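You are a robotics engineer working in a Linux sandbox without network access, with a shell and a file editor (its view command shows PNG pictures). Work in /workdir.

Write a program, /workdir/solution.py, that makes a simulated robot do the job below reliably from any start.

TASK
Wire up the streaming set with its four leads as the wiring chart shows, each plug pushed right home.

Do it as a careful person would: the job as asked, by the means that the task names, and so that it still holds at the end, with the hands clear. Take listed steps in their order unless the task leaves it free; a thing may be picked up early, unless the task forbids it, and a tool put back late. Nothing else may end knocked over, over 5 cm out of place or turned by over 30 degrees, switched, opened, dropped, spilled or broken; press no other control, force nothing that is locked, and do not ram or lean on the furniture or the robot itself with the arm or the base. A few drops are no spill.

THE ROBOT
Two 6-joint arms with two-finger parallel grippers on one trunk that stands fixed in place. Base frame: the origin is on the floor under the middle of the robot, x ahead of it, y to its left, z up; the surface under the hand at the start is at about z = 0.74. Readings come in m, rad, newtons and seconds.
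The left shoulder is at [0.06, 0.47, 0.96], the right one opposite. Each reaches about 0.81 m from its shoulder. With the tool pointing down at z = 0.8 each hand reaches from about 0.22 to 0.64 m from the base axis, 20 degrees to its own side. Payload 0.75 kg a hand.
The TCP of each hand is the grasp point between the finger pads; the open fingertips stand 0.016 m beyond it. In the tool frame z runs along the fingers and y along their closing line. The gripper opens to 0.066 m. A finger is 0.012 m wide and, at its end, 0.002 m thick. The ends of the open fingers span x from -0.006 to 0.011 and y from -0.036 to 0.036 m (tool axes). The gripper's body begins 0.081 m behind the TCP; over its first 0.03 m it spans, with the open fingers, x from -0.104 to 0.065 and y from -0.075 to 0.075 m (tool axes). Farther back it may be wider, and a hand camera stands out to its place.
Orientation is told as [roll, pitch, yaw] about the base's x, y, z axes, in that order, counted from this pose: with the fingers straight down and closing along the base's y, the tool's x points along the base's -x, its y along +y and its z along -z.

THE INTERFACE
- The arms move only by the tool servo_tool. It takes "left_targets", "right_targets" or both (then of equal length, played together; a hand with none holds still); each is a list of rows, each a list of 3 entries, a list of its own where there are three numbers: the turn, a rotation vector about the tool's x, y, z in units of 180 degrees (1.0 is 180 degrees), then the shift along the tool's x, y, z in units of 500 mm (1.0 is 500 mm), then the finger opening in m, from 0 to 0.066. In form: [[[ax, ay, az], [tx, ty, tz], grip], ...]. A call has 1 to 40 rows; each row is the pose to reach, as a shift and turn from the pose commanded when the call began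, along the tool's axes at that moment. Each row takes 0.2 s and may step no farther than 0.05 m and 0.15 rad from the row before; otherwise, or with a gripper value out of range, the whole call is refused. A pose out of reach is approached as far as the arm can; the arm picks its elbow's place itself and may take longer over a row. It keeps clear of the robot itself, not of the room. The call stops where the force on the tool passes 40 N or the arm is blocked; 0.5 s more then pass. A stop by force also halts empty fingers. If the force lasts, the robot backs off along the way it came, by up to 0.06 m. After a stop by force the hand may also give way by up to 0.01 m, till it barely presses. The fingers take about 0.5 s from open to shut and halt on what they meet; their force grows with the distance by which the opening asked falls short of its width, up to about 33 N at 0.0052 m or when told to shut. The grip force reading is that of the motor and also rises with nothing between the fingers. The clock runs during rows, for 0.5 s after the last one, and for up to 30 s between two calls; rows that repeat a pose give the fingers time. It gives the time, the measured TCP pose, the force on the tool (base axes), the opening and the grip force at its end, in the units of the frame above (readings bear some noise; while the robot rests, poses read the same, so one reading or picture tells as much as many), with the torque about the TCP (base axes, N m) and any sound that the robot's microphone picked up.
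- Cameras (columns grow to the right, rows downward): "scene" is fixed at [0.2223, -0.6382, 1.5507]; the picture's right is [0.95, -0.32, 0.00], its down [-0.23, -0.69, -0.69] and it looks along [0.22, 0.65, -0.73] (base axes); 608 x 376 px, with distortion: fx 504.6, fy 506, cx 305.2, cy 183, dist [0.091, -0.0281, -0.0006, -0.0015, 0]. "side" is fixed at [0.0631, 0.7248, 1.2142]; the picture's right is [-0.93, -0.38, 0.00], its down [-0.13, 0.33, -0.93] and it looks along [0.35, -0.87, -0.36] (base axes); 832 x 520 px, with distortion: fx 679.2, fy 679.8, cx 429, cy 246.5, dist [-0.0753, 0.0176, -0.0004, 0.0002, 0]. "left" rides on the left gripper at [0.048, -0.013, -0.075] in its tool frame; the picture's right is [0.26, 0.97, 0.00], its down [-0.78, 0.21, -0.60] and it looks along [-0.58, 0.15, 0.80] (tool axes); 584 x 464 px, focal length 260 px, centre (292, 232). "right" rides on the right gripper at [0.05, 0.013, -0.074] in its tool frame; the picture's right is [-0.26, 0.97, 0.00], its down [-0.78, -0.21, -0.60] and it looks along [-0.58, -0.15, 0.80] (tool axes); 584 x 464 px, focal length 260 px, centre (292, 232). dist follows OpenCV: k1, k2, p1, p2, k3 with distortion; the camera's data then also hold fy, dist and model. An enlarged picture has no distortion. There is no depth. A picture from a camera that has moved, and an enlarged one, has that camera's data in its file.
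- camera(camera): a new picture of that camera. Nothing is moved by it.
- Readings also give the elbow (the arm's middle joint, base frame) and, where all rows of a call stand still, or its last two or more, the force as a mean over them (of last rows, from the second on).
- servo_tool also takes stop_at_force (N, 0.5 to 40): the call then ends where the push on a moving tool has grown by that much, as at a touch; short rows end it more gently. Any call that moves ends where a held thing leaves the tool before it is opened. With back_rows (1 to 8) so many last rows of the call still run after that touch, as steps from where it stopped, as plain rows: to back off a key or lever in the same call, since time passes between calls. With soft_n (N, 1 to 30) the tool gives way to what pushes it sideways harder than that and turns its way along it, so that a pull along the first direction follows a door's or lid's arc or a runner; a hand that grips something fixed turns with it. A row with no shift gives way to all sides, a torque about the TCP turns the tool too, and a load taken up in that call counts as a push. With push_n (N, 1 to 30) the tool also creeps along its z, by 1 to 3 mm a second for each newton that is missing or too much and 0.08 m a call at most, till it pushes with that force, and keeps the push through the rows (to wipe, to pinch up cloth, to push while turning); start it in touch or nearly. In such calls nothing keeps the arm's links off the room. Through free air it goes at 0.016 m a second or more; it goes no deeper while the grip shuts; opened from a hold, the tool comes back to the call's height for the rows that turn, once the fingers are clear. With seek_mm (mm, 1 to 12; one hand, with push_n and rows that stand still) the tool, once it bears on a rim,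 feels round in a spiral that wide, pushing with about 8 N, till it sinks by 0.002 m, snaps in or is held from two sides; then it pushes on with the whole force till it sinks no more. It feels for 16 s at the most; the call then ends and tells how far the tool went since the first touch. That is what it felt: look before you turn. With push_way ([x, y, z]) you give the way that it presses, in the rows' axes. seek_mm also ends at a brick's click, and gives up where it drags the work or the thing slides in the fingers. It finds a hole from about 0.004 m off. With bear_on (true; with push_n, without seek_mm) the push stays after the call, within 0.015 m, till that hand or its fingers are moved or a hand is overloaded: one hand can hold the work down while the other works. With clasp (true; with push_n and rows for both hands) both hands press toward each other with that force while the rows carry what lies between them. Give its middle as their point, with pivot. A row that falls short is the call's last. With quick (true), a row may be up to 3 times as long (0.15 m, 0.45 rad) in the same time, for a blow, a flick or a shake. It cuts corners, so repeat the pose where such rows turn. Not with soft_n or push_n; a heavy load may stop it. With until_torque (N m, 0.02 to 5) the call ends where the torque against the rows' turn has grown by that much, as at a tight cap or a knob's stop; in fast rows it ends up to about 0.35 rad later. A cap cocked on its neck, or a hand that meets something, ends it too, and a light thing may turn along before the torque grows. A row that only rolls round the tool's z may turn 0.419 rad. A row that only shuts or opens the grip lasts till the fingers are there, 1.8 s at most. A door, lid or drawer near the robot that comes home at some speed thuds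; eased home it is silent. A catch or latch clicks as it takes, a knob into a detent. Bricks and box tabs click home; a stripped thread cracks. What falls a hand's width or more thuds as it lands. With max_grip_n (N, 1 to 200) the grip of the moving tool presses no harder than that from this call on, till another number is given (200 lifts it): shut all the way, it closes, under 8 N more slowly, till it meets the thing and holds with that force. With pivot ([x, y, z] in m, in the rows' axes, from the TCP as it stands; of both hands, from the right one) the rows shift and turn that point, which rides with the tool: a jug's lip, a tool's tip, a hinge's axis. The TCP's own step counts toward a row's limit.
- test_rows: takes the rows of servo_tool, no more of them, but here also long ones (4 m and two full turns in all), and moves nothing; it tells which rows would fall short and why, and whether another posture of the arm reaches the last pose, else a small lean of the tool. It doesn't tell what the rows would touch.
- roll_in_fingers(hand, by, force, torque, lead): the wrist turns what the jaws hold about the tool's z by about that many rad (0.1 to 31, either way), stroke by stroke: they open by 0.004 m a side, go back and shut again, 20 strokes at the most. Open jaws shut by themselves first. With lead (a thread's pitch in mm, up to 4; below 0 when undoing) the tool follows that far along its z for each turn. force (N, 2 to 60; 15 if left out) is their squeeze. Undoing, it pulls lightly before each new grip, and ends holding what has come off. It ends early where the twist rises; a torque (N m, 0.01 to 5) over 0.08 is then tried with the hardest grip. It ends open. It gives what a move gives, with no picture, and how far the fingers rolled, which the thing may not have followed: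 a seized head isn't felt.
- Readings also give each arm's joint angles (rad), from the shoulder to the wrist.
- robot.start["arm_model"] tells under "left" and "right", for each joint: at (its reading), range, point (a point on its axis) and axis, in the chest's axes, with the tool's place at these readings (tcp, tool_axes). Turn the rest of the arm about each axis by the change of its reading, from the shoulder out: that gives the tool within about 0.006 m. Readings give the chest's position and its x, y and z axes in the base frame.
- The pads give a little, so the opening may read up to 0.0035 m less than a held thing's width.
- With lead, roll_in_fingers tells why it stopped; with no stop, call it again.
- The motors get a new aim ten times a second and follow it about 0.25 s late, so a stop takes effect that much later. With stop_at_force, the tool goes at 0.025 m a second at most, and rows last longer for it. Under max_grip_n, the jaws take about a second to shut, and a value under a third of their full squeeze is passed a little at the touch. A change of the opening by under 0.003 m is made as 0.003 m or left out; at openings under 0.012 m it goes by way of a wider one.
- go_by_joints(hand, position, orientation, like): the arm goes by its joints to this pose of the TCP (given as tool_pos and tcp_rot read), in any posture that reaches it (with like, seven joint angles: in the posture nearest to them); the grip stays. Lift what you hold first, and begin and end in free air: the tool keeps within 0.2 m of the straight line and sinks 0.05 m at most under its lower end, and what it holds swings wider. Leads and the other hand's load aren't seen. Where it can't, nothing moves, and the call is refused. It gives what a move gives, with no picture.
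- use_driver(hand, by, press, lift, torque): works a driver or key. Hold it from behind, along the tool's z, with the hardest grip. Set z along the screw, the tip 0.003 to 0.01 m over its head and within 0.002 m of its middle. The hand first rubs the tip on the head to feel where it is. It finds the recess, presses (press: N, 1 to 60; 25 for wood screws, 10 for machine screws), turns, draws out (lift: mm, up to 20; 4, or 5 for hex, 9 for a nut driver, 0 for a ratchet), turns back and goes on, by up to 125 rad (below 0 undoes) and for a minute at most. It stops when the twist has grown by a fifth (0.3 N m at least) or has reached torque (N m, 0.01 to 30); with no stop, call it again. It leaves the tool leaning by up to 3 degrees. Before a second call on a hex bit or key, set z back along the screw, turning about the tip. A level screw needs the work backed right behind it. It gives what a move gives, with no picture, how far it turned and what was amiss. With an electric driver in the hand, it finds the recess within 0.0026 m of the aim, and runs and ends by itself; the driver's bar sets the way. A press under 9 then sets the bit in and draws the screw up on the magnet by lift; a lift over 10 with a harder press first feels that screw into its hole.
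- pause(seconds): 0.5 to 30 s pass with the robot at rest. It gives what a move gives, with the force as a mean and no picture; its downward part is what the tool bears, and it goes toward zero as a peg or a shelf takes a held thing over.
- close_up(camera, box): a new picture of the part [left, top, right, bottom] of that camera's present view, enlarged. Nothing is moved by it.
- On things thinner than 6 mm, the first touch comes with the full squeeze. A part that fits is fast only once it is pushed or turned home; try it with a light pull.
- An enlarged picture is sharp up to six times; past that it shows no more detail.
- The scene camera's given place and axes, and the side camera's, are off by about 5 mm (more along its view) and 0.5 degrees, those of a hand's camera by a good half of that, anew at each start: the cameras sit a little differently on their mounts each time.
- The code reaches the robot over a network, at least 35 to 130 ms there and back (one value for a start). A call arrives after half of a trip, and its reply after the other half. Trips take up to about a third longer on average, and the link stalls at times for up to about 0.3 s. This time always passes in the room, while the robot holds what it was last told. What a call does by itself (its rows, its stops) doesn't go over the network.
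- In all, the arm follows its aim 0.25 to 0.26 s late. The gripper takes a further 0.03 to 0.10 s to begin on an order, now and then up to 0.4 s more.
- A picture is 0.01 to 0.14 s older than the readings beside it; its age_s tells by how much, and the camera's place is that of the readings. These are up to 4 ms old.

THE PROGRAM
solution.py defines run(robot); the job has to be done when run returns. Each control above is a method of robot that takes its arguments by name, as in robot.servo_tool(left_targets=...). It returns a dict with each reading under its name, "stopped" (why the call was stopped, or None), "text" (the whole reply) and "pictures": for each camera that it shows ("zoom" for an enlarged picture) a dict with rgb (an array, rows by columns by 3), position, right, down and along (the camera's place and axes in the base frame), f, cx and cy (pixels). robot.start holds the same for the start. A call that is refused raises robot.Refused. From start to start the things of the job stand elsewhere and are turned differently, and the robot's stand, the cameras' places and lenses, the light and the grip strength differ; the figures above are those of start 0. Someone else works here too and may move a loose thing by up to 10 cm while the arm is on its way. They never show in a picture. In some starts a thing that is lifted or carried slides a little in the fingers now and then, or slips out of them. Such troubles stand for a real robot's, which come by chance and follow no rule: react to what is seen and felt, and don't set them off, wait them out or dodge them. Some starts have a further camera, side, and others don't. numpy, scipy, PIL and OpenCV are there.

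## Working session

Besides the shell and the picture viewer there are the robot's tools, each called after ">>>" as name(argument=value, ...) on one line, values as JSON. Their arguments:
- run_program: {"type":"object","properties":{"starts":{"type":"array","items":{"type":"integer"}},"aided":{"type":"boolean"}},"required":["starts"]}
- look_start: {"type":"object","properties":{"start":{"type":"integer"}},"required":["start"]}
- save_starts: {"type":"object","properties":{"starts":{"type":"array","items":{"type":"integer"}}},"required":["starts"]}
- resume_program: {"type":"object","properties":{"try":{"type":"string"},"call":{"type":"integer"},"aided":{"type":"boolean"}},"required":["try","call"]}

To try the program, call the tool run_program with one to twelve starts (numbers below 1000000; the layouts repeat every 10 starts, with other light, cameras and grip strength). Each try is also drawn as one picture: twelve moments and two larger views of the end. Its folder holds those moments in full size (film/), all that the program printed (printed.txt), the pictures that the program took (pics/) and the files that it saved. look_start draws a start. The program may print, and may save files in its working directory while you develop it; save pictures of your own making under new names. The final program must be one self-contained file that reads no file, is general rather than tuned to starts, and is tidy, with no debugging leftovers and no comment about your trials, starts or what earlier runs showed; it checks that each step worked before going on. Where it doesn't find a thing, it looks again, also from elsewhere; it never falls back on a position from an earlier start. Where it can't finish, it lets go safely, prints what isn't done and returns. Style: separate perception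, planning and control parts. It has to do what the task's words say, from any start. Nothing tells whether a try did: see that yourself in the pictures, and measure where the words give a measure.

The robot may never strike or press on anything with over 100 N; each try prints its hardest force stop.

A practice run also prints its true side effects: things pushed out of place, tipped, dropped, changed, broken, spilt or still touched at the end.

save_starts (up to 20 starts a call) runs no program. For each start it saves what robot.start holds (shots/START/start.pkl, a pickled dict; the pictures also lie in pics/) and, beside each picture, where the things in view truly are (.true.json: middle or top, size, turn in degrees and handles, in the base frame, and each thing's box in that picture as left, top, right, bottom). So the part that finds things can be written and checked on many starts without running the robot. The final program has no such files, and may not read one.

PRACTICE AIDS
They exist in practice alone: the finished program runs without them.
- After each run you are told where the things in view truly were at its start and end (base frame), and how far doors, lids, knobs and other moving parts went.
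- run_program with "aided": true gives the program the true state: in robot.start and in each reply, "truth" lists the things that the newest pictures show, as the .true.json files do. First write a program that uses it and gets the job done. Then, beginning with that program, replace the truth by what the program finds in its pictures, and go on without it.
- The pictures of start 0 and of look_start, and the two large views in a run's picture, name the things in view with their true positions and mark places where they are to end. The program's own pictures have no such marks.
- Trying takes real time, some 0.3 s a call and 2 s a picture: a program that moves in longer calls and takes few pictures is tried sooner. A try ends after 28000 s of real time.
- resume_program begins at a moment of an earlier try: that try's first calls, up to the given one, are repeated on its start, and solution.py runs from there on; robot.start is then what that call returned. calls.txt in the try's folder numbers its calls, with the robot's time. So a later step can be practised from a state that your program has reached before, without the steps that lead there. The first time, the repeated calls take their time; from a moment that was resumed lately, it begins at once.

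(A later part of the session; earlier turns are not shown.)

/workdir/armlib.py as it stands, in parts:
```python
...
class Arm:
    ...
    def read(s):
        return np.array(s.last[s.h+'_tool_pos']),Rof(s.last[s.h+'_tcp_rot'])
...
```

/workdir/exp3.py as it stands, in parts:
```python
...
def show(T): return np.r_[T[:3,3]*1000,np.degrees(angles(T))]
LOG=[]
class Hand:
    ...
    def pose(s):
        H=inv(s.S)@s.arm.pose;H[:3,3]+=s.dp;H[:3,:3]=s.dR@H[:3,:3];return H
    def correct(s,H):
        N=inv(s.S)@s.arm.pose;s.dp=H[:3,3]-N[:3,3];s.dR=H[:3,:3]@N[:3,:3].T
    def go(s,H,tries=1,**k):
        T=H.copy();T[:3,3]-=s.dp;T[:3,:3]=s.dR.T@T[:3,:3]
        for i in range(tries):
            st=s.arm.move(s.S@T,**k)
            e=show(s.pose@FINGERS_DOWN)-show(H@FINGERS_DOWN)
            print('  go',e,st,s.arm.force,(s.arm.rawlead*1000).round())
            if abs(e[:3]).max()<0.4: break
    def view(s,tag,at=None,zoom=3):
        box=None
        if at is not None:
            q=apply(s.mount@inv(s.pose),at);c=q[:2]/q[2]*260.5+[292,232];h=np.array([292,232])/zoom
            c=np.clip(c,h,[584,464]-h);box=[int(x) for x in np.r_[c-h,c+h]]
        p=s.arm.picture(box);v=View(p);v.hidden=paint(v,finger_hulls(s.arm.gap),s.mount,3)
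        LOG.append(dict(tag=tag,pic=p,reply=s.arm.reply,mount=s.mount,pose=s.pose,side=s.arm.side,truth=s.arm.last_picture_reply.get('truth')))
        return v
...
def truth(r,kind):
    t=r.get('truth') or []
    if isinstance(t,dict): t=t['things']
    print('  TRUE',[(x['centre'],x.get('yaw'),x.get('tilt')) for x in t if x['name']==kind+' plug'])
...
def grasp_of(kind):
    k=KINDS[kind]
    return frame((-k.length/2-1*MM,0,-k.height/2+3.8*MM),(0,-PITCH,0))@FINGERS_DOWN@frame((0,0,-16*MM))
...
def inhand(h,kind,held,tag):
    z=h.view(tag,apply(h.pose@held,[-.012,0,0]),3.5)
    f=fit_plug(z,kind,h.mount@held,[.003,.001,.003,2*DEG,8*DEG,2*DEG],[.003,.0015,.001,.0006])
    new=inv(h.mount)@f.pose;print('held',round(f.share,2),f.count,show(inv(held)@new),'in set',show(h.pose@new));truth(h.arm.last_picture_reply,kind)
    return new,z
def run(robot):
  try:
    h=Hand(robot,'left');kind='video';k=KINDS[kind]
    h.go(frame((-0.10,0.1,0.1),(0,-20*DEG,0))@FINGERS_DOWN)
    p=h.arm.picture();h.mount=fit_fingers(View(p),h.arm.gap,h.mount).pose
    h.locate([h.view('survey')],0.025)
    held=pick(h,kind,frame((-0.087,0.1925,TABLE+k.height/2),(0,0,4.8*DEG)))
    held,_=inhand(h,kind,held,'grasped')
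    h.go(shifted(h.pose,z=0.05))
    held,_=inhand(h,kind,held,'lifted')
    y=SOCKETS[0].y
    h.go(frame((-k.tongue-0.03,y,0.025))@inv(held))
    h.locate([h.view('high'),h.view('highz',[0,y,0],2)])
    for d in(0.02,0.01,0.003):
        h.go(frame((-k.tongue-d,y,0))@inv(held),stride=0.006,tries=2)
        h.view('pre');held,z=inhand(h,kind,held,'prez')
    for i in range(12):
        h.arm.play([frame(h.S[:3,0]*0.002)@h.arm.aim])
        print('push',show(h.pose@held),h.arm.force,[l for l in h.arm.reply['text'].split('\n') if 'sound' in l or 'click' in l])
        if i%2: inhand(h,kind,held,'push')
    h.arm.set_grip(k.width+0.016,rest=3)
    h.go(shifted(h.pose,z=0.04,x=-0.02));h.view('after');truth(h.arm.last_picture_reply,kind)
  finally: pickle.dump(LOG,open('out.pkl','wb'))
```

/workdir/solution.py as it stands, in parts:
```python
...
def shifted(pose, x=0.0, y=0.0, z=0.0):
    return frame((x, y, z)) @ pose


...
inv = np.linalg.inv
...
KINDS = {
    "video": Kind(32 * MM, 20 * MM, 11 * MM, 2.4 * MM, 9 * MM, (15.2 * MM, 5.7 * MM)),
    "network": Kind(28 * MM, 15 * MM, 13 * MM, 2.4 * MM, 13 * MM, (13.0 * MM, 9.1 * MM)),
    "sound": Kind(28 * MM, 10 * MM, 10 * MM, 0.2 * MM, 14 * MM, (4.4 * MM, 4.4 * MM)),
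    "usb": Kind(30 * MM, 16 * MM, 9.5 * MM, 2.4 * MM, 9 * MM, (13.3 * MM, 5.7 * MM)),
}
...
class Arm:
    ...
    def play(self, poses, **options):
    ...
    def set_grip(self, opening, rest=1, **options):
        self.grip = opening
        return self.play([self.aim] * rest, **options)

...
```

View /workdir/v/a.png

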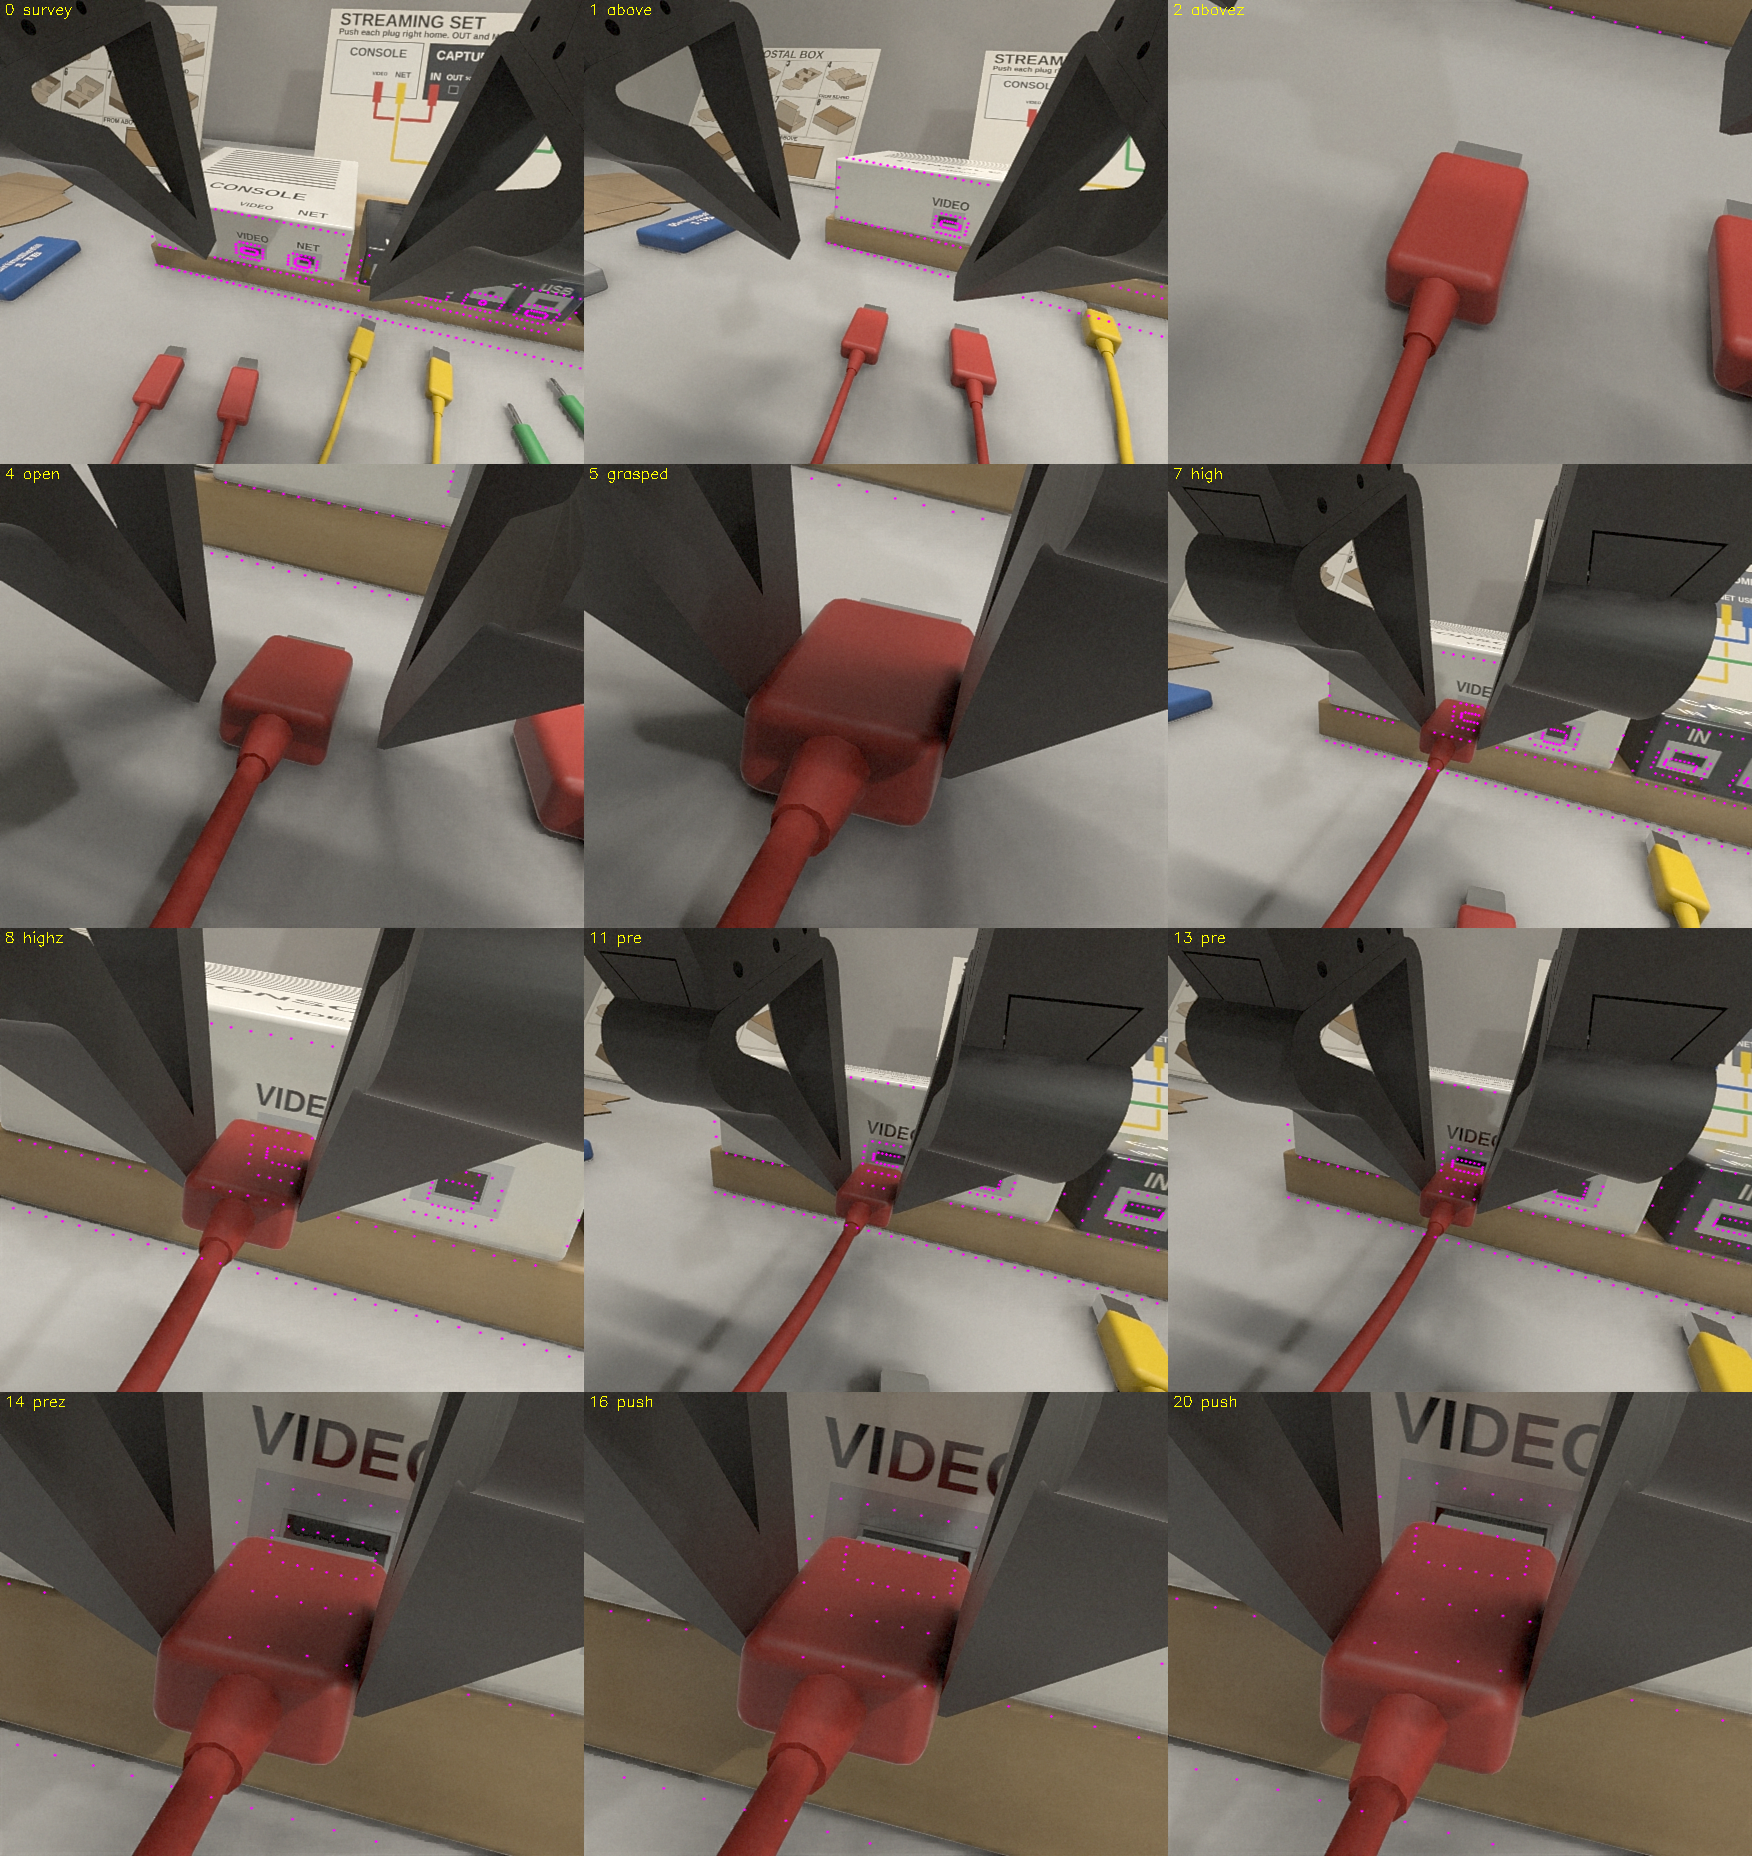

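```bash
cd /workdir; cat runs/006_start0/calls.txt | tr '\n' ';'; python3 - <<'EOF'
s=open('exp3.py').read()
a=s.index('def run(robot)')
open('exph.py','w').write(s[:a])
EOF
cat > exp4.py <<'EOF'
def run(robot):
  try:
    old=pickle.load(open('/workdir/runs/006_start0/out.pkl','rb'))
  except Exception as e: print(e)
  print(robot.start.keys())
  st=pickle.load(open('/workdir/shots/0/start.pkl','rb'))
  for k in ('arm_model','pictures'): robot.start[k]=st[k]
  try:
    h=Hand(robot,'left');kind='video';k=KINDS[kind]
    h.mount=old[14]['mount'];h.correct(old[14]['pose'])
    held=inv(grasp_of(kind))
    held,_=inhand(h,kind,held,'s');held,_=inhand(h,kind,held,'s')
    way=list(h.arm.pose[:3,:3].T@h.S[:3,0])
    for i in range(2):
        h.arm.play([h.arm.aim]*5,push_n=15,push_way=way,seek_mm=3)
        print([l for l in h.arm.reply['text'].split('\n') if not l.startswith(('right','chest'))]);print(show(h.pose@held))
        held,_=inhand(h,kind,held,'s')
    h.arm.set_grip(k.width+0.016,rest=3)
    h.go(shifted(h.pose,z=0.04,x=-0.02));h.view('after');truth(h.arm.last_picture_reply,kind)
  finally: pickle.dump(LOG,open('out.pkl','wb'))
EOF
cat src/*.py exph.py exp4.py > solution.py
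```

```text
1 1.9 s servo_tool;2 1.9 s camera;3 2.1 s camera;4 4.1 s servo_tool;5 4.2 s camera;6 4.3 s close_up;7 5.5 s servo_tool;8 6.3 s servo_tool;9 6.3 s close_up;10 7.4 s servo_tool;11 8.4 s servo_tool;12 9.4 s servo_tool;13 9.5 s close_up;14 11.2 s servo_tool;15 11.3 s close_up;16 12.5 s servo_tool;17 12.5 s close_up;18 13.7 s servo_tool;19 13.8 s camera;20 13.9 s close_up;21 15.3 s servo_tool;22 16.5 s servo_tool;23 16.6 s camera;24 16.6 s close_up;25 17.9 s servo_tool;26 19.0 s servo_tool;27 19.1 s camera;28 19.1 s close_up;29 20.1 s servo_tool;30 20.9 s servo_tool;31 21.0 s camera;32 21.1 s close_up;33 22.0 s servo_tool;34 22.7 s servo_tool;35 22.8 s close_up;36 23.6 s servo_tool;37 24.4 s servo_tool;38 24.4 s close_up;39 25.2 s servo_tool;40 26.0 s servo_tool;41 26.1 s close_up;42 26.9 s servo_tool;43 27.6 s servo_tool;44 27.7 s close_up;45 28.5 s servo_tool;46 29.3 s servo_tool;47 29.3 s close_up;48 30.1 s servo_tool;49 30.9 s servo_tool;50 30.9 s close_up;51 32.3 s servo_tool;52 33.5 s servo_tool;53 33.6 s camera;
```

```bash
cd /workdir; ls; ls runs src; wc -l src/*.py exph.py exp3.py exp4.py
```

```text
armlib.py
ba0.py
ba1.py
ba2.py
dev.py
exp1.py
exp2.py
exp3.py
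exp4.py
exph.py
mont.py
pics
poses0.pkl
poses1.pkl
rect1.py
rect2.py
runs
shots
solution.py
src
start0
t1.py
t2.py
t3.py
t4.py
t5.py
t6.py
v
viewlog.py
x2.npy
runs:
002_start0
003_start0
004_start0
005_start0
006_start0

src:
a_base.py
b_kin.py
b_vision.py
c_arm.py
   66 src/a_base.py
   39 src/b_kin.py
  290 src/b_vision.py
   77 src/c_arm.py
   66 exph.py
   89 exp3.py
   20 exp4.py
  647 total
```

```bash
cd /workdir; cat src/a_base.py src/b_kin.py src/c_arm.py
```

```text
import itertools
from collections import namedtuple

import cv2
import numpy as np
from scipy.spatial.transform import Rotation

MM = 1e-3
DEG = np.pi / 180


def frame(xyz=(0, 0, 0), rpy=(0, 0, 0)):
    """A 4x4 pose from a place and from turns about the fixed x, y and z axes."""
    pose = np.eye(4)
    pose[:3, :3] = Rotation.from_euler("xyz", rpy).as_matrix()
    pose[:3, 3] = xyz
    return pose


def twist(step):
    """A 4x4 pose from a shift and a rotation vector."""
    pose = np.eye(4)
    pose[:3, :3] = Rotation.from_rotvec(step[3:]).as_matrix()
    pose[:3, 3] = step[:3]
    return pose


def untwist(pose):
    return np.r_[pose[:3, 3], Rotation.from_matrix(pose[:3, :3]).as_rotvec()]


def angles(pose):
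    return Rotation.from_matrix(pose[:3, :3]).as_euler("xyz")


def shifted(pose, x=0.0, y=0.0, z=0.0):
    return frame((x, y, z)) @ pose


def apply(pose, points):
    return np.asarray(points) @ pose[:3, :3].T + pose[:3, 3]


inv = np.linalg.inv
FINGERS_DOWN = np.diag([-1.0, 1.0, -1.0, 1.0])

Kind = namedtuple("Kind", "length width height radius tongue opening")
KINDS = {
    "video": Kind(32 * MM, 20 * MM, 11 * MM, 2.4 * MM, 9 * MM, (15.2 * MM, 5.7 * MM)),
    "network": Kind(28 * MM, 15 * MM, 13 * MM, 2.4 * MM, 13 * MM, (13.0 * MM, 9.1 * MM)),
    "sound": Kind(28 * MM, 10 * MM, 10 * MM, 0.2 * MM, 14 * MM, (4.4 * MM, 4.4 * MM)),
    "usb": Kind(30 * MM, 16 * MM, 9.5 * MM, 2.4 * MM, 9 * MM, (13.3 * MM, 5.7 * MM)),
}
Socket = namedtuple("Socket", "name kind y")
SOCKETS = [
    Socket("console VIDEO", "video", 0.159), Socket("console NET", "network", 0.109),
    Socket("capture IN", "video", 0.040), Socket("capture OUT", "video", 0.0),
    Socket("capture SOUND", "sound", -0.038), Socket("capture USB", "usb", -0.076),
    Socket("computer NET", "network", -0.136), Socket("computer USB", "usb", -0.176),
    Socket("computer LINE", "sound", -0.214), Socket("computer MIC", "sound", -0.252),
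]
PLATE = (26 * MM, 17 * MM)
BOARD_TOP, TABLE = -17 * MM, -47 * MM
Box = namedtuple("Box", "left right top depth")
BOXES = [Box(0.262, 0.0735, 0.038, 0.16), Box(0.061, -0.097, 0.023, 0.09), Box(-0.113, -0.275, 0.034, 0.15)]
BOARD = (0.274, -0.286)


class Kinematics:
    """The arm's six joints, as the robot describes them."""

    def __init__(self, start, side):
        model = start["arm_model"][side]
        self.used = np.flatnonzero(np.linalg.norm(model["axis"], axis=1) > 0.5)
        chest = np.eye(4)
        chest[:3, :3], chest[:3, 3] = np.array(start["chest axes"]).T, start["chest position"]
        tool = np.eye(4)
        tool[:3, :3] = Rotation.from_matrix(np.array(model["tool_axes"]).T).as_matrix()
        tool[:3, 3] = model["tcp"]
        self.tool = chest @ tool
        self.axes = unit(np.array(model["axis"])[self.used] @ chest[:3, :3].T)
        self.points = apply(chest, np.array(model["point"])[self.used])
        self.zero = np.array(model["at"])[self.used]
        self.limits = np.array(model["range"])[self.used]

    def forward(self, joints):
        """The tool's pose, and its shift and turn (base axes) for a radian of each joint."""
        moved, axes, points = np.eye(4), [], []
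        for axis, point, turn in zip(self.axes, self.points, joints - self.zero):
            axes.append(moved[:3, :3] @ axis)
            points.append(apply(moved, point))
            moved = moved @ frame(point) @ twist(np.r_[0, 0, 0, axis * turn]) @ frame(-point)
        pose = moved @ self.tool
        return pose, np.c_[np.cross(axes, pose[:3, 3] - np.array(points)), axes].T

    def solve(self, target, joints):
        """Joint angles for a tool pose, and whether they reach it."""
        for _ in range(30):
            pose, jacobian = self.forward(joints)
            error = np.r_[target[:3, 3] - pose[:3, 3], untwist(target @ inv(pose))[3:]]
            if abs(error).max() < 1e-6:
                return joints, True
            step = np.linalg.solve(jacobian.T @ jacobian + 1e-6 * np.eye(6), jacobian.T @ error)
            joints = np.clip(joints + step / max(1.0, abs(step).max() / 0.3), *self.limits.T)
        return joints, False


def camera_pose(picture):
    pose = np.eye(4)
    pose[:3, :3] = Rotation.from_matrix(np.array([picture[k] for k in ("right", "down", "along")]).T).as_matrix()
    pose[:3, 3] = picture["position"]
    return pose


def between(start, end, share):
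    pose = start @ twist(np.r_[0, 0, 0, share * untwist(inv(start) @ end)[3:]])
    pose[:3, 3] = start[:3, 3] + share * (end[:3, 3] - start[:3, 3])
    return pose


class Arm:
    PLAY = np.array([6.0, 12.0, 8.5, 3.0, 2.5, 3.0]) * 1e-3

    def __init__(self, robot, side):
        self.robot, self.side = robot, side
        self.chain = Kinematics(robot.start, side)
        self.reply = robot.start
        self.grip = self.gap
        self.lead = np.zeros(6)

    @property
    def pose(self):
        return frame(self.reply[self.side + "_tool_pos"], self.reply[self.side + "_tcp_rot"]) @ FINGERS_DOWN

    @property
    def joints(self):
        return self.chain.solve(self.pose, np.array(self.reply[self.side + "_joint angles"])[self.chain.used])[0]

    @property
    def gap(self):
        return self.reply[self.side + "_finger_gap"]

    @property
    def force(self):
        return np.array(self.reply[self.side + "_wrist_force"])

    def play(self, poses, **options):
        before = self.joints
        aim = self.chain.forward(before + self.lead)[0]
        steps = [untwist(inv(aim) @ pose) for pose in poses]
        rows = [[list(s[3:] / np.pi), list(s[:3] / 0.5), self.grip] for s in steps]
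        self.reply = self.robot.servo_tool(**{self.side + "_targets": rows}, **options)
        self.rawlead = self.chain.solve(poses[-1], self.joints)[0] - self.joints
        self.lead = np.clip(self.rawlead, -self.PLAY, self.PLAY)
        return self.reply["stopped"]

    @property
    def aim(self):
        return self.chain.forward(self.joints + self.lead)[0]

    def move(self, target, stride=0.025, rest=0, **options):
        now = self.joints
        goal = self.chain.solve(target, now)[0]
        final = self.chain.solve(between(self.pose, target, 0.0), goal)[0]
        need = goal - now
        lead = np.where(abs(need) > 0.7e-3, np.sign(need) * self.PLAY, self.lead * 0.7)
        start, end = self.aim, self.chain.forward(goal + lead)[0]
        step = untwist(inv(start) @ end)
        count = int(np.ceil(max(np.linalg.norm(step[:3]) / stride, np.linalg.norm(step[3:]) / 0.1, 1)))
        return self.play([between(start, end, min((i + 1) / count, 1)) for i in range(count + rest)], **options)

    def set_grip(self, opening, rest=1, **options):
        self.grip = opening
        return self.play([self.aim] * rest, **options)

    def picture(self, box=None):
        if box is None:
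            reply = self.robot.camera(camera=self.side)
        else:
            reply = self.robot.close_up(camera=self.side, box=box)
        self.last_picture_reply = reply
        return next(iter(reply["pictures"].values()))
```

```bash
cd /workdir; cat src/b_vision.py
```

```text
class View:
    def __init__(self, picture):
        self.rgb = picture["rgb"].astype(np.float32)
        self.f = picture["f"]
        self.centre = np.array([picture["cx"], picture["cy"]]) - 0.5
        self.size = np.array(self.rgb.shape[1::-1])
        self.grey = cv2.GaussianBlur(self.rgb.mean(axis=2), (0, 0), 0.7)
        self.hidden = np.zeros(self.rgb.shape[:2], np.uint8)
        self._tints = {}

    def project(self, points):
        depth = np.maximum(points[..., 2:], 5 * MM)
        return points[..., :2] / depth * self.f + self.centre

    def shows(self, pixels, border=3):
        inside = ((pixels > border) & (pixels < self.size - 1 - border)).all(axis=-1)
        index = np.clip(pixels, 0, self.size - 1).astype(int)
        return inside & (self.hidden[index[..., 1], index[..., 0]] == 0)

    def tint(self, kind):
        if kind not in self._tints:
            r, g, b = np.moveaxis(cv2.GaussianBlur(self.rgb, (0, 0), 0.7), -1, 0)
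            total = r + g + b + 30
            self._tints[kind] = {"video": (r - g) / 0.5, "network": (np.minimum(r, g) - b) / 0.34,
                                 "sound": (g - r) / 0.3, "usb": (b - r) / 0.33}[kind] / total
        return self._tints[kind]


def sample(image, pixels):
    flat = pixels.reshape(-1, pixels.shape[-2], 2).astype(np.float32)
    values = cv2.remap(image, flat, None, cv2.INTER_LINEAR, borderMode=cv2.BORDER_REPLICATE)
    return values.reshape(pixels.shape[:-1] + image.shape[2:])


def unit(vectors):
    return vectors / (np.linalg.norm(vectors, axis=-1, keepdims=True) + 1e-12)


def set_edges():
    rows = []

    def line(a, b, bright, signed, count):
        a, b = np.array(a), np.array(b)
        for s in (np.arange(count) + 1) / (count + 1):
            rows.append([*(a + s * (b - a)), *unit(b - a), *bright, signed])

    def rectangle(y, width, height, inside):
        for side in (-1, 1):
            z, edge = side * height / 2, y + side * width / 2
            line((0, y - width / 2, z), (0, y + width / 2, z), (0, 0, -side * inside), 1, 6)
            line((0, edge, -height / 2), (0, edge, height / 2), (0, -side * inside, 0), 1, 4)

    for socket in SOCKETS:
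        rectangle(socket.y, *PLATE, -1 if socket.name.startswith("console") else 1)
        width, height = KINDS[socket.kind].opening
        if socket.kind == "sound":
            for a in np.arange(8) * np.pi / 4:
                c, s = np.cos(a), np.sin(a)
                rows.append([0, socket.y + c * width / 2, s * width / 2, 0, -s, c, 0, c, s, 1])
        else:
            rectangle(socket.y, width, height, -1)
    for box, above in zip(BOXES, (1, -1, 0)):
        line((0, box.left, BOARD_TOP), (0, box.right, BOARD_TOP), (0, 0, above or 1), abs(above), 30)
        line((0, box.left, box.top), (0, box.right, box.top), (0, 0, 1), 1, 30)
        for y in (box.left, box.right):
            line((0, y, BOARD_TOP), (0, y, box.top), (0, 1, 0), 0, 5)
    line((0, BOARD[0], TABLE), (0, BOARD[1], TABLE), (0, 0, -1), 1, 80)
    rows = np.array(rows, float)
    return rows[:, 0:3], rows[:, 3:6], rows[:, 6:9], rows[:, 9] > 0


EDGE_POINTS, EDGE_ALONG, EDGE_BRIGHT, EDGE_SIGNED = set_edges()


def edge_normals(view, pose):
    pixels = view.project(apply(pose, EDGE_POINTS))
    along = unit(view.project(apply(pose, EDGE_POINTS + 1e-4 * EDGE_ALONG)) - pixels)
    across = along[:, ::-1] * [-1, 1]
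    brighter = view.project(apply(pose, EDGE_POINTS + 1e-4 * EDGE_BRIGHT)) - pixels
    return pixels, along, across * np.sign((brighter * across).sum(axis=1))[:, None]


def match_set_edges(view, pose, reach):
    pixels, along, across = edge_normals(view, pose)
    shown = np.flatnonzero(view.shows(pixels) & (apply(pose, EDGE_POINTS)[:, 2] > 0.02))
    if not len(shown):
        return shown, pixels[shown], across[shown], 0
    pixels, along, across = pixels[shown], along[shown], across[shown]
    steps = np.arange(-reach - 1, reach + 1.01, 0.5)
    rays = pixels[:, None] + steps[:, None] * across[:, None]
    profile = sum(sample(view.grey, rays + a * along[:, None]) for a in (-1.5, 0, 1.5)) / 3
    slope = profile[:, 2:] - profile[:, :-2]
    slope = np.where(EDGE_SIGNED[shown, None], slope, abs(slope))
    peak = slope[:, 1:-1].argmax(axis=1) + 1
    a, b, c = (slope[np.arange(len(peak)), peak + k] for k in (-1, 0, 1))
    offset = steps[1:-1][peak] + 0.5 * np.clip((a - c) / (2 * (a - 2 * b + c) - 1e-9), -1, 1)
    found = pixels + offset[:, None] * across
    good = (b > 1.5) & (b >= a) & (b >= c) & view.shows(found)
    return shown[good], found[good], across[good], len(shown)


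def adjust(pose, matches, prior, spread, scale):
    """Least squares for a pose (model in camera) from points that should lie on image lines."""
    for _ in range(4):
        normal = np.diag(1 / np.square(spread))
        right = -normal @ untwist(inv(prior) @ pose)
        errors = []
        for view, points, pixels, across in matches:
            seen = apply(pose, points)
            error = ((view.project(seen) - pixels) * across).sum(axis=1)
            slope = np.c_[across, -(across * seen[:, :2]).sum(axis=1) / seen[:, 2]] * view.f / seen[:, 2:]
            slope = slope @ pose[:3, :3]
            jacobian = np.c_[slope, np.cross(points, slope)]
            weight = 1 / (1 + (error / scale) ** 2) / max(scale, 1.0) ** 2
            normal += jacobian.T @ (jacobian * weight[:, None])
            right -= jacobian.T @ (error * weight)
            errors.append(error)
        pose = pose @ twist(np.linalg.solve(normal, right))
    return pose, np.concatenate(errors), np.linalg.inv(normal)


def align_set(view, pose, reach):
    """Shift and scale the model's picture to where its edges lie on the picture's."""
    pixels, _, across = edge_normals(view, pose)
    keep = view.shows(pixels, -20) & EDGE_SIGNED
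    if keep.sum() < 20:
        return pose
    smooth = cv2.GaussianBlur(np.log(view.grey + 15), (0, 0), 1.2)
    gradient = np.dstack([cv2.Sobel(smooth, cv2.CV_32F, 1, 0), cv2.Sobel(smooth, cv2.CV_32F, 0, 1)])
    gradient /= np.linalg.norm(gradient, axis=2, keepdims=True) + 0.25
    gradient[view.hidden > 0] = 0
    points = apply(pose, EDGE_POINTS[keep])
    middle = np.median(points, axis=0)
    ray = unit(middle)
    side = unit(np.cross([0, 1, 0], ray))
    step = 1.5 * middle[2] / view.f
    grid = np.arange(-reach, reach + step / 2, step)
    shifts = np.array([a * side + b * np.cross(ray, side) + c * ray
                       for a in grid for b in grid for c in np.linspace(-reach, reach, 7)])
    scores = np.concatenate([
        (sample(gradient, view.project(points + part[:, None])) * across[keep]).sum(axis=(1, 2))
        for part in np.array_split(shifts, len(shifts) // 500 + 1)])
    return shifted(pose, *shifts[scores.argmax()])


SetFit = namedtuple("SetFit", "pose share count cov")


def fit_set(views, pose, reaches=(4, 2.5, 1.5, 1.5)):
    prior, fit = pose, SetFit(pose, 0.0, 0, None)
    for reach in reaches:
        matches, shown = [], 0
        for view in views:
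            index, pixels, across, count = match_set_edges(view, pose, reach * (view.f / views[0].f) ** 0.7)
            matches.append((view, EDGE_POINTS[index], pixels, across))
            shown += count
        if shown < 20:
            break
        pose, errors, cov = adjust(pose, matches, prior, [0.02] * 3 + [2 * DEG] * 3, reach / 3)
        count = int((abs(errors) < 0.8).sum())
        fit = SetFit(pose, count / shown, count, cov)
    return fit


def plug_hulls(kind):
    size = KINDS[kind]
    turn = np.arange(24) * np.pi / 12

    def rings(*stations):
        return np.vstack([np.c_[np.full(24, x), r * np.cos(turn), r * np.sin(turn)] for x, r in stations])

    if kind == "sound":
        body = rings((0, size.width / 2), (-size.length, size.width / 2))
    else:
        quarter = np.linspace(0, np.pi / 2, 4)
        corner = np.array([[np.cos(a) * np.cos(b), np.sin(a) * np.cos(b), np.sin(b)]
                           for a in quarter for b in quarter])
        corner = np.array([size.length, size.width, size.height]) / 2 + size.radius * (corner - 1)
        body = np.vstack([corner * s for s in itertools.product((-1, 1), repeat=3)]) - [size.length / 2, 0, 0]
    return body, rings((-size.length, 3.9 * MM), (-size.length - 10 * MM, 2.7 * MM))


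HULLS = {kind: plug_hulls(kind) for kind in KINDS}


def outline(view, hulls, pose, spacing=2.5):
    """Points on the joint outline of convex parts, with their pixels, outward normals and part numbers."""
    parts = []
    for vertices in hulls:
        pixels = view.project(apply(pose, vertices)).astype(np.float32)
        order = cv2.convexHull(pixels, returnPoints=False)[:, 0]
        parts.append((vertices[order], pixels[order]))
    result = []
    for number, (vertices, pixels) in enumerate(parts):
        sides = np.roll(pixels, -1, axis=0) - pixels
        run = np.r_[0, np.cumsum(np.linalg.norm(sides, axis=1))]
        stations = np.arange(0, run[-1], max(spacing, run[-1] / 240))
        i = np.searchsorted(run, stations, "right") - 1
        share = ((stations - run[i]) / (run[i + 1] - run[i]))[:, None]
        points = vertices[i] + share * (np.roll(vertices, -1, axis=0)[i] - vertices[i])
        at = view.project(apply(pose, points))
        others = [part[1] for k, part in enumerate(parts) if k != number]
        keep = np.array([all(cv2.pointPolygonTest(o, tuple(p), True) < -2 for o in others) for p in at], bool)
        result.append((points[keep], at[keep], unit(sides[i][keep][:, ::-1] * [1, -1]), np.full(keep.sum(), number)))
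    return [np.concatenate(column) for column in zip(*result)]


def paint(view, hulls, pose, margin=0):
    mask = np.zeros(view.rgb.shape[:2], np.uint8)
    for vertices in hulls:
        pixels = np.clip(view.project(apply(pose, vertices)), -2e4, 2e4).astype(np.float32)
        cv2.fillConvexPoly(mask, np.round(cv2.convexHull(pixels) * 8).astype(np.int32), 1, cv2.LINE_8, 3)
    if margin:
        mask = cv2.dilate(mask, cv2.getStructuringElement(cv2.MORPH_ELLIPSE, (2 * margin + 1,) * 2))
    return mask


FINGER_BLADE = MM * np.array([(4.8, 0.1, 16), (-4.8, 0.1, 16), (4.8, 2.1, 16), (-4.8, 2.1, 16), (-28.6, 7.1, -53.4),
                              (15.5, 5.4, -37), (15.6, 22.7, -34), (-26.6, 7.5, -58), (-30, 25.5, -58)])
FINGER_ROOT = MM * np.array([(x, y, z) for x, z in ((22.5, -57), (25.5, -52), (25, -48), (23.2, -45), (20.2, -43.3),
                                                    (13.3, -72), (-20, -72))
                             for y in (0.1 * (16 - z), 25.5)] + [(-20, 6.6, -50)])


def finger_hulls(gap):
    return [(part + [0, gap / 2, 0]) * [1, side, 1] for part in (FINGER_BLADE, FINGER_ROOT) for side in (-1, 1)]


def fit_fingers(view, gap, pose):
    """The tool's pose in the camera, from the outline of its dark fingers."""
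    hulls, prior = finger_hulls(gap), pose
    light = cv2.GaussianBlur(np.log(view.grey + 15), (0, 0), 1.0)
    points, _, outward, part = outline(view, hulls, pose)
    points, outward = points[part < 2][::2], outward[part < 2][::2]
    grid = np.arange(-12, 12.1, 1.0) * MM
    shifts = np.array(list(itertools.product(grid, grid, grid[::3])))
    scores = []
    for chunk in np.array_split(shifts, 12):
        pixels = view.project(apply(pose, points) + chunk[:, None])
        scores.append(np.clip(sample(light, pixels + 4 * outward) - sample(light, pixels - 4 * outward), -1, 0.6))
    pose = shifted(pose, *shifts[np.vstack(scores).sum(axis=1).argmax()])
    for reach in (8, 4, 2, 2):
        points, pixels, outward, part = outline(view, hulls, pose)
        steps = np.arange(-reach, reach + 0.01, 0.5)
        slope = np.gradient(sample(view.grey, pixels[:, None] + steps[:, None] * outward[:, None]), axis=1)
        shown = (part < 2) & view.shows(pixels)
        good = shown & (slope.max(axis=1) > 2)
        found = pixels + steps[slope.argmax(axis=1)][:, None] * outward
        pose, errors, cov = adjust(pose, [(view, points[good], found[good], outward[good])], prior,
                                   [4 * MM] * 3 + [0.15 * DEG] * 3, max(reach / 3, 1.0))
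    count = int((abs(errors) < 1.5).sum())
    return SetFit(pose, count / max(shown.sum(), 1), count, cov)


def match_plug_outline(view, kind, pose, reach):
    points, pixels, outward, _ = outline(view, HULLS[kind], pose)
    shown = view.shows(pixels) & (points[:, 0] > -KINDS[kind].length - 9.9 * MM)
    points, pixels, outward = points[shown], pixels[shown], outward[shown]
    if not len(points):
        return points, pixels, outward, 0
    steps = np.arange(-reach - 2, reach + 2.01, 0.5)
    rays = pixels[:, None] + steps[:, None] * outward[:, None]
    tint = sample(view.tint(kind), rays)
    leaves = (tint[:, 3:-4] >= 0.42) & (tint[:, 4:-3] < 0.42) & (tint[:, :-7] > 0.5) & (tint[:, 7:] < 0.35)
    nearest = np.where(leaves, abs(steps[3:-4]), np.inf).argmin(axis=1) + 3
    change = np.linalg.norm(np.gradient(sample(view.rgb, rays), axis=1), axis=2)
    change *= abs(np.arange(len(steps)) - nearest[:, None] - 0.5) < 4
    weight = np.maximum(change - 0.6 * change.max(axis=1, keepdims=True), 0) + 1e-9
    found = pixels + ((weight @ steps) / weight.sum(axis=1))[:, None] * outward
    good = leaves.any(axis=1) & view.shows(found)
    return points[good], found[good], outward[good], len(points)


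PlugFit = namedtuple("PlugFit", "pose share count cov")


def fit_plug(view, kind, pose, spread, reaches):
    prior, fit = pose, PlugFit(pose, 0.0, 0, None)
    for reach in reaches:
        per_metre = view.f / np.linalg.norm(apply(pose, [-KINDS[kind].length / 2, 0, 0]))
        reach = max(reach * per_metre, 1.5)
        points, pixels, outward, shown = match_plug_outline(view, kind, pose, reach)
        if len(points) < 10:
            return PlugFit(pose, 0.0, 0, None)
        pose, errors, cov = adjust(pose, [(view, points, pixels, outward)], prior, spread, max(reach / 4, 0.6))
        count = int((abs(errors) < max(1.0, 0.25 * MM * per_metre)).sum())
        fit = PlugFit(pose, count / shown, count, cov)
    return fit
```

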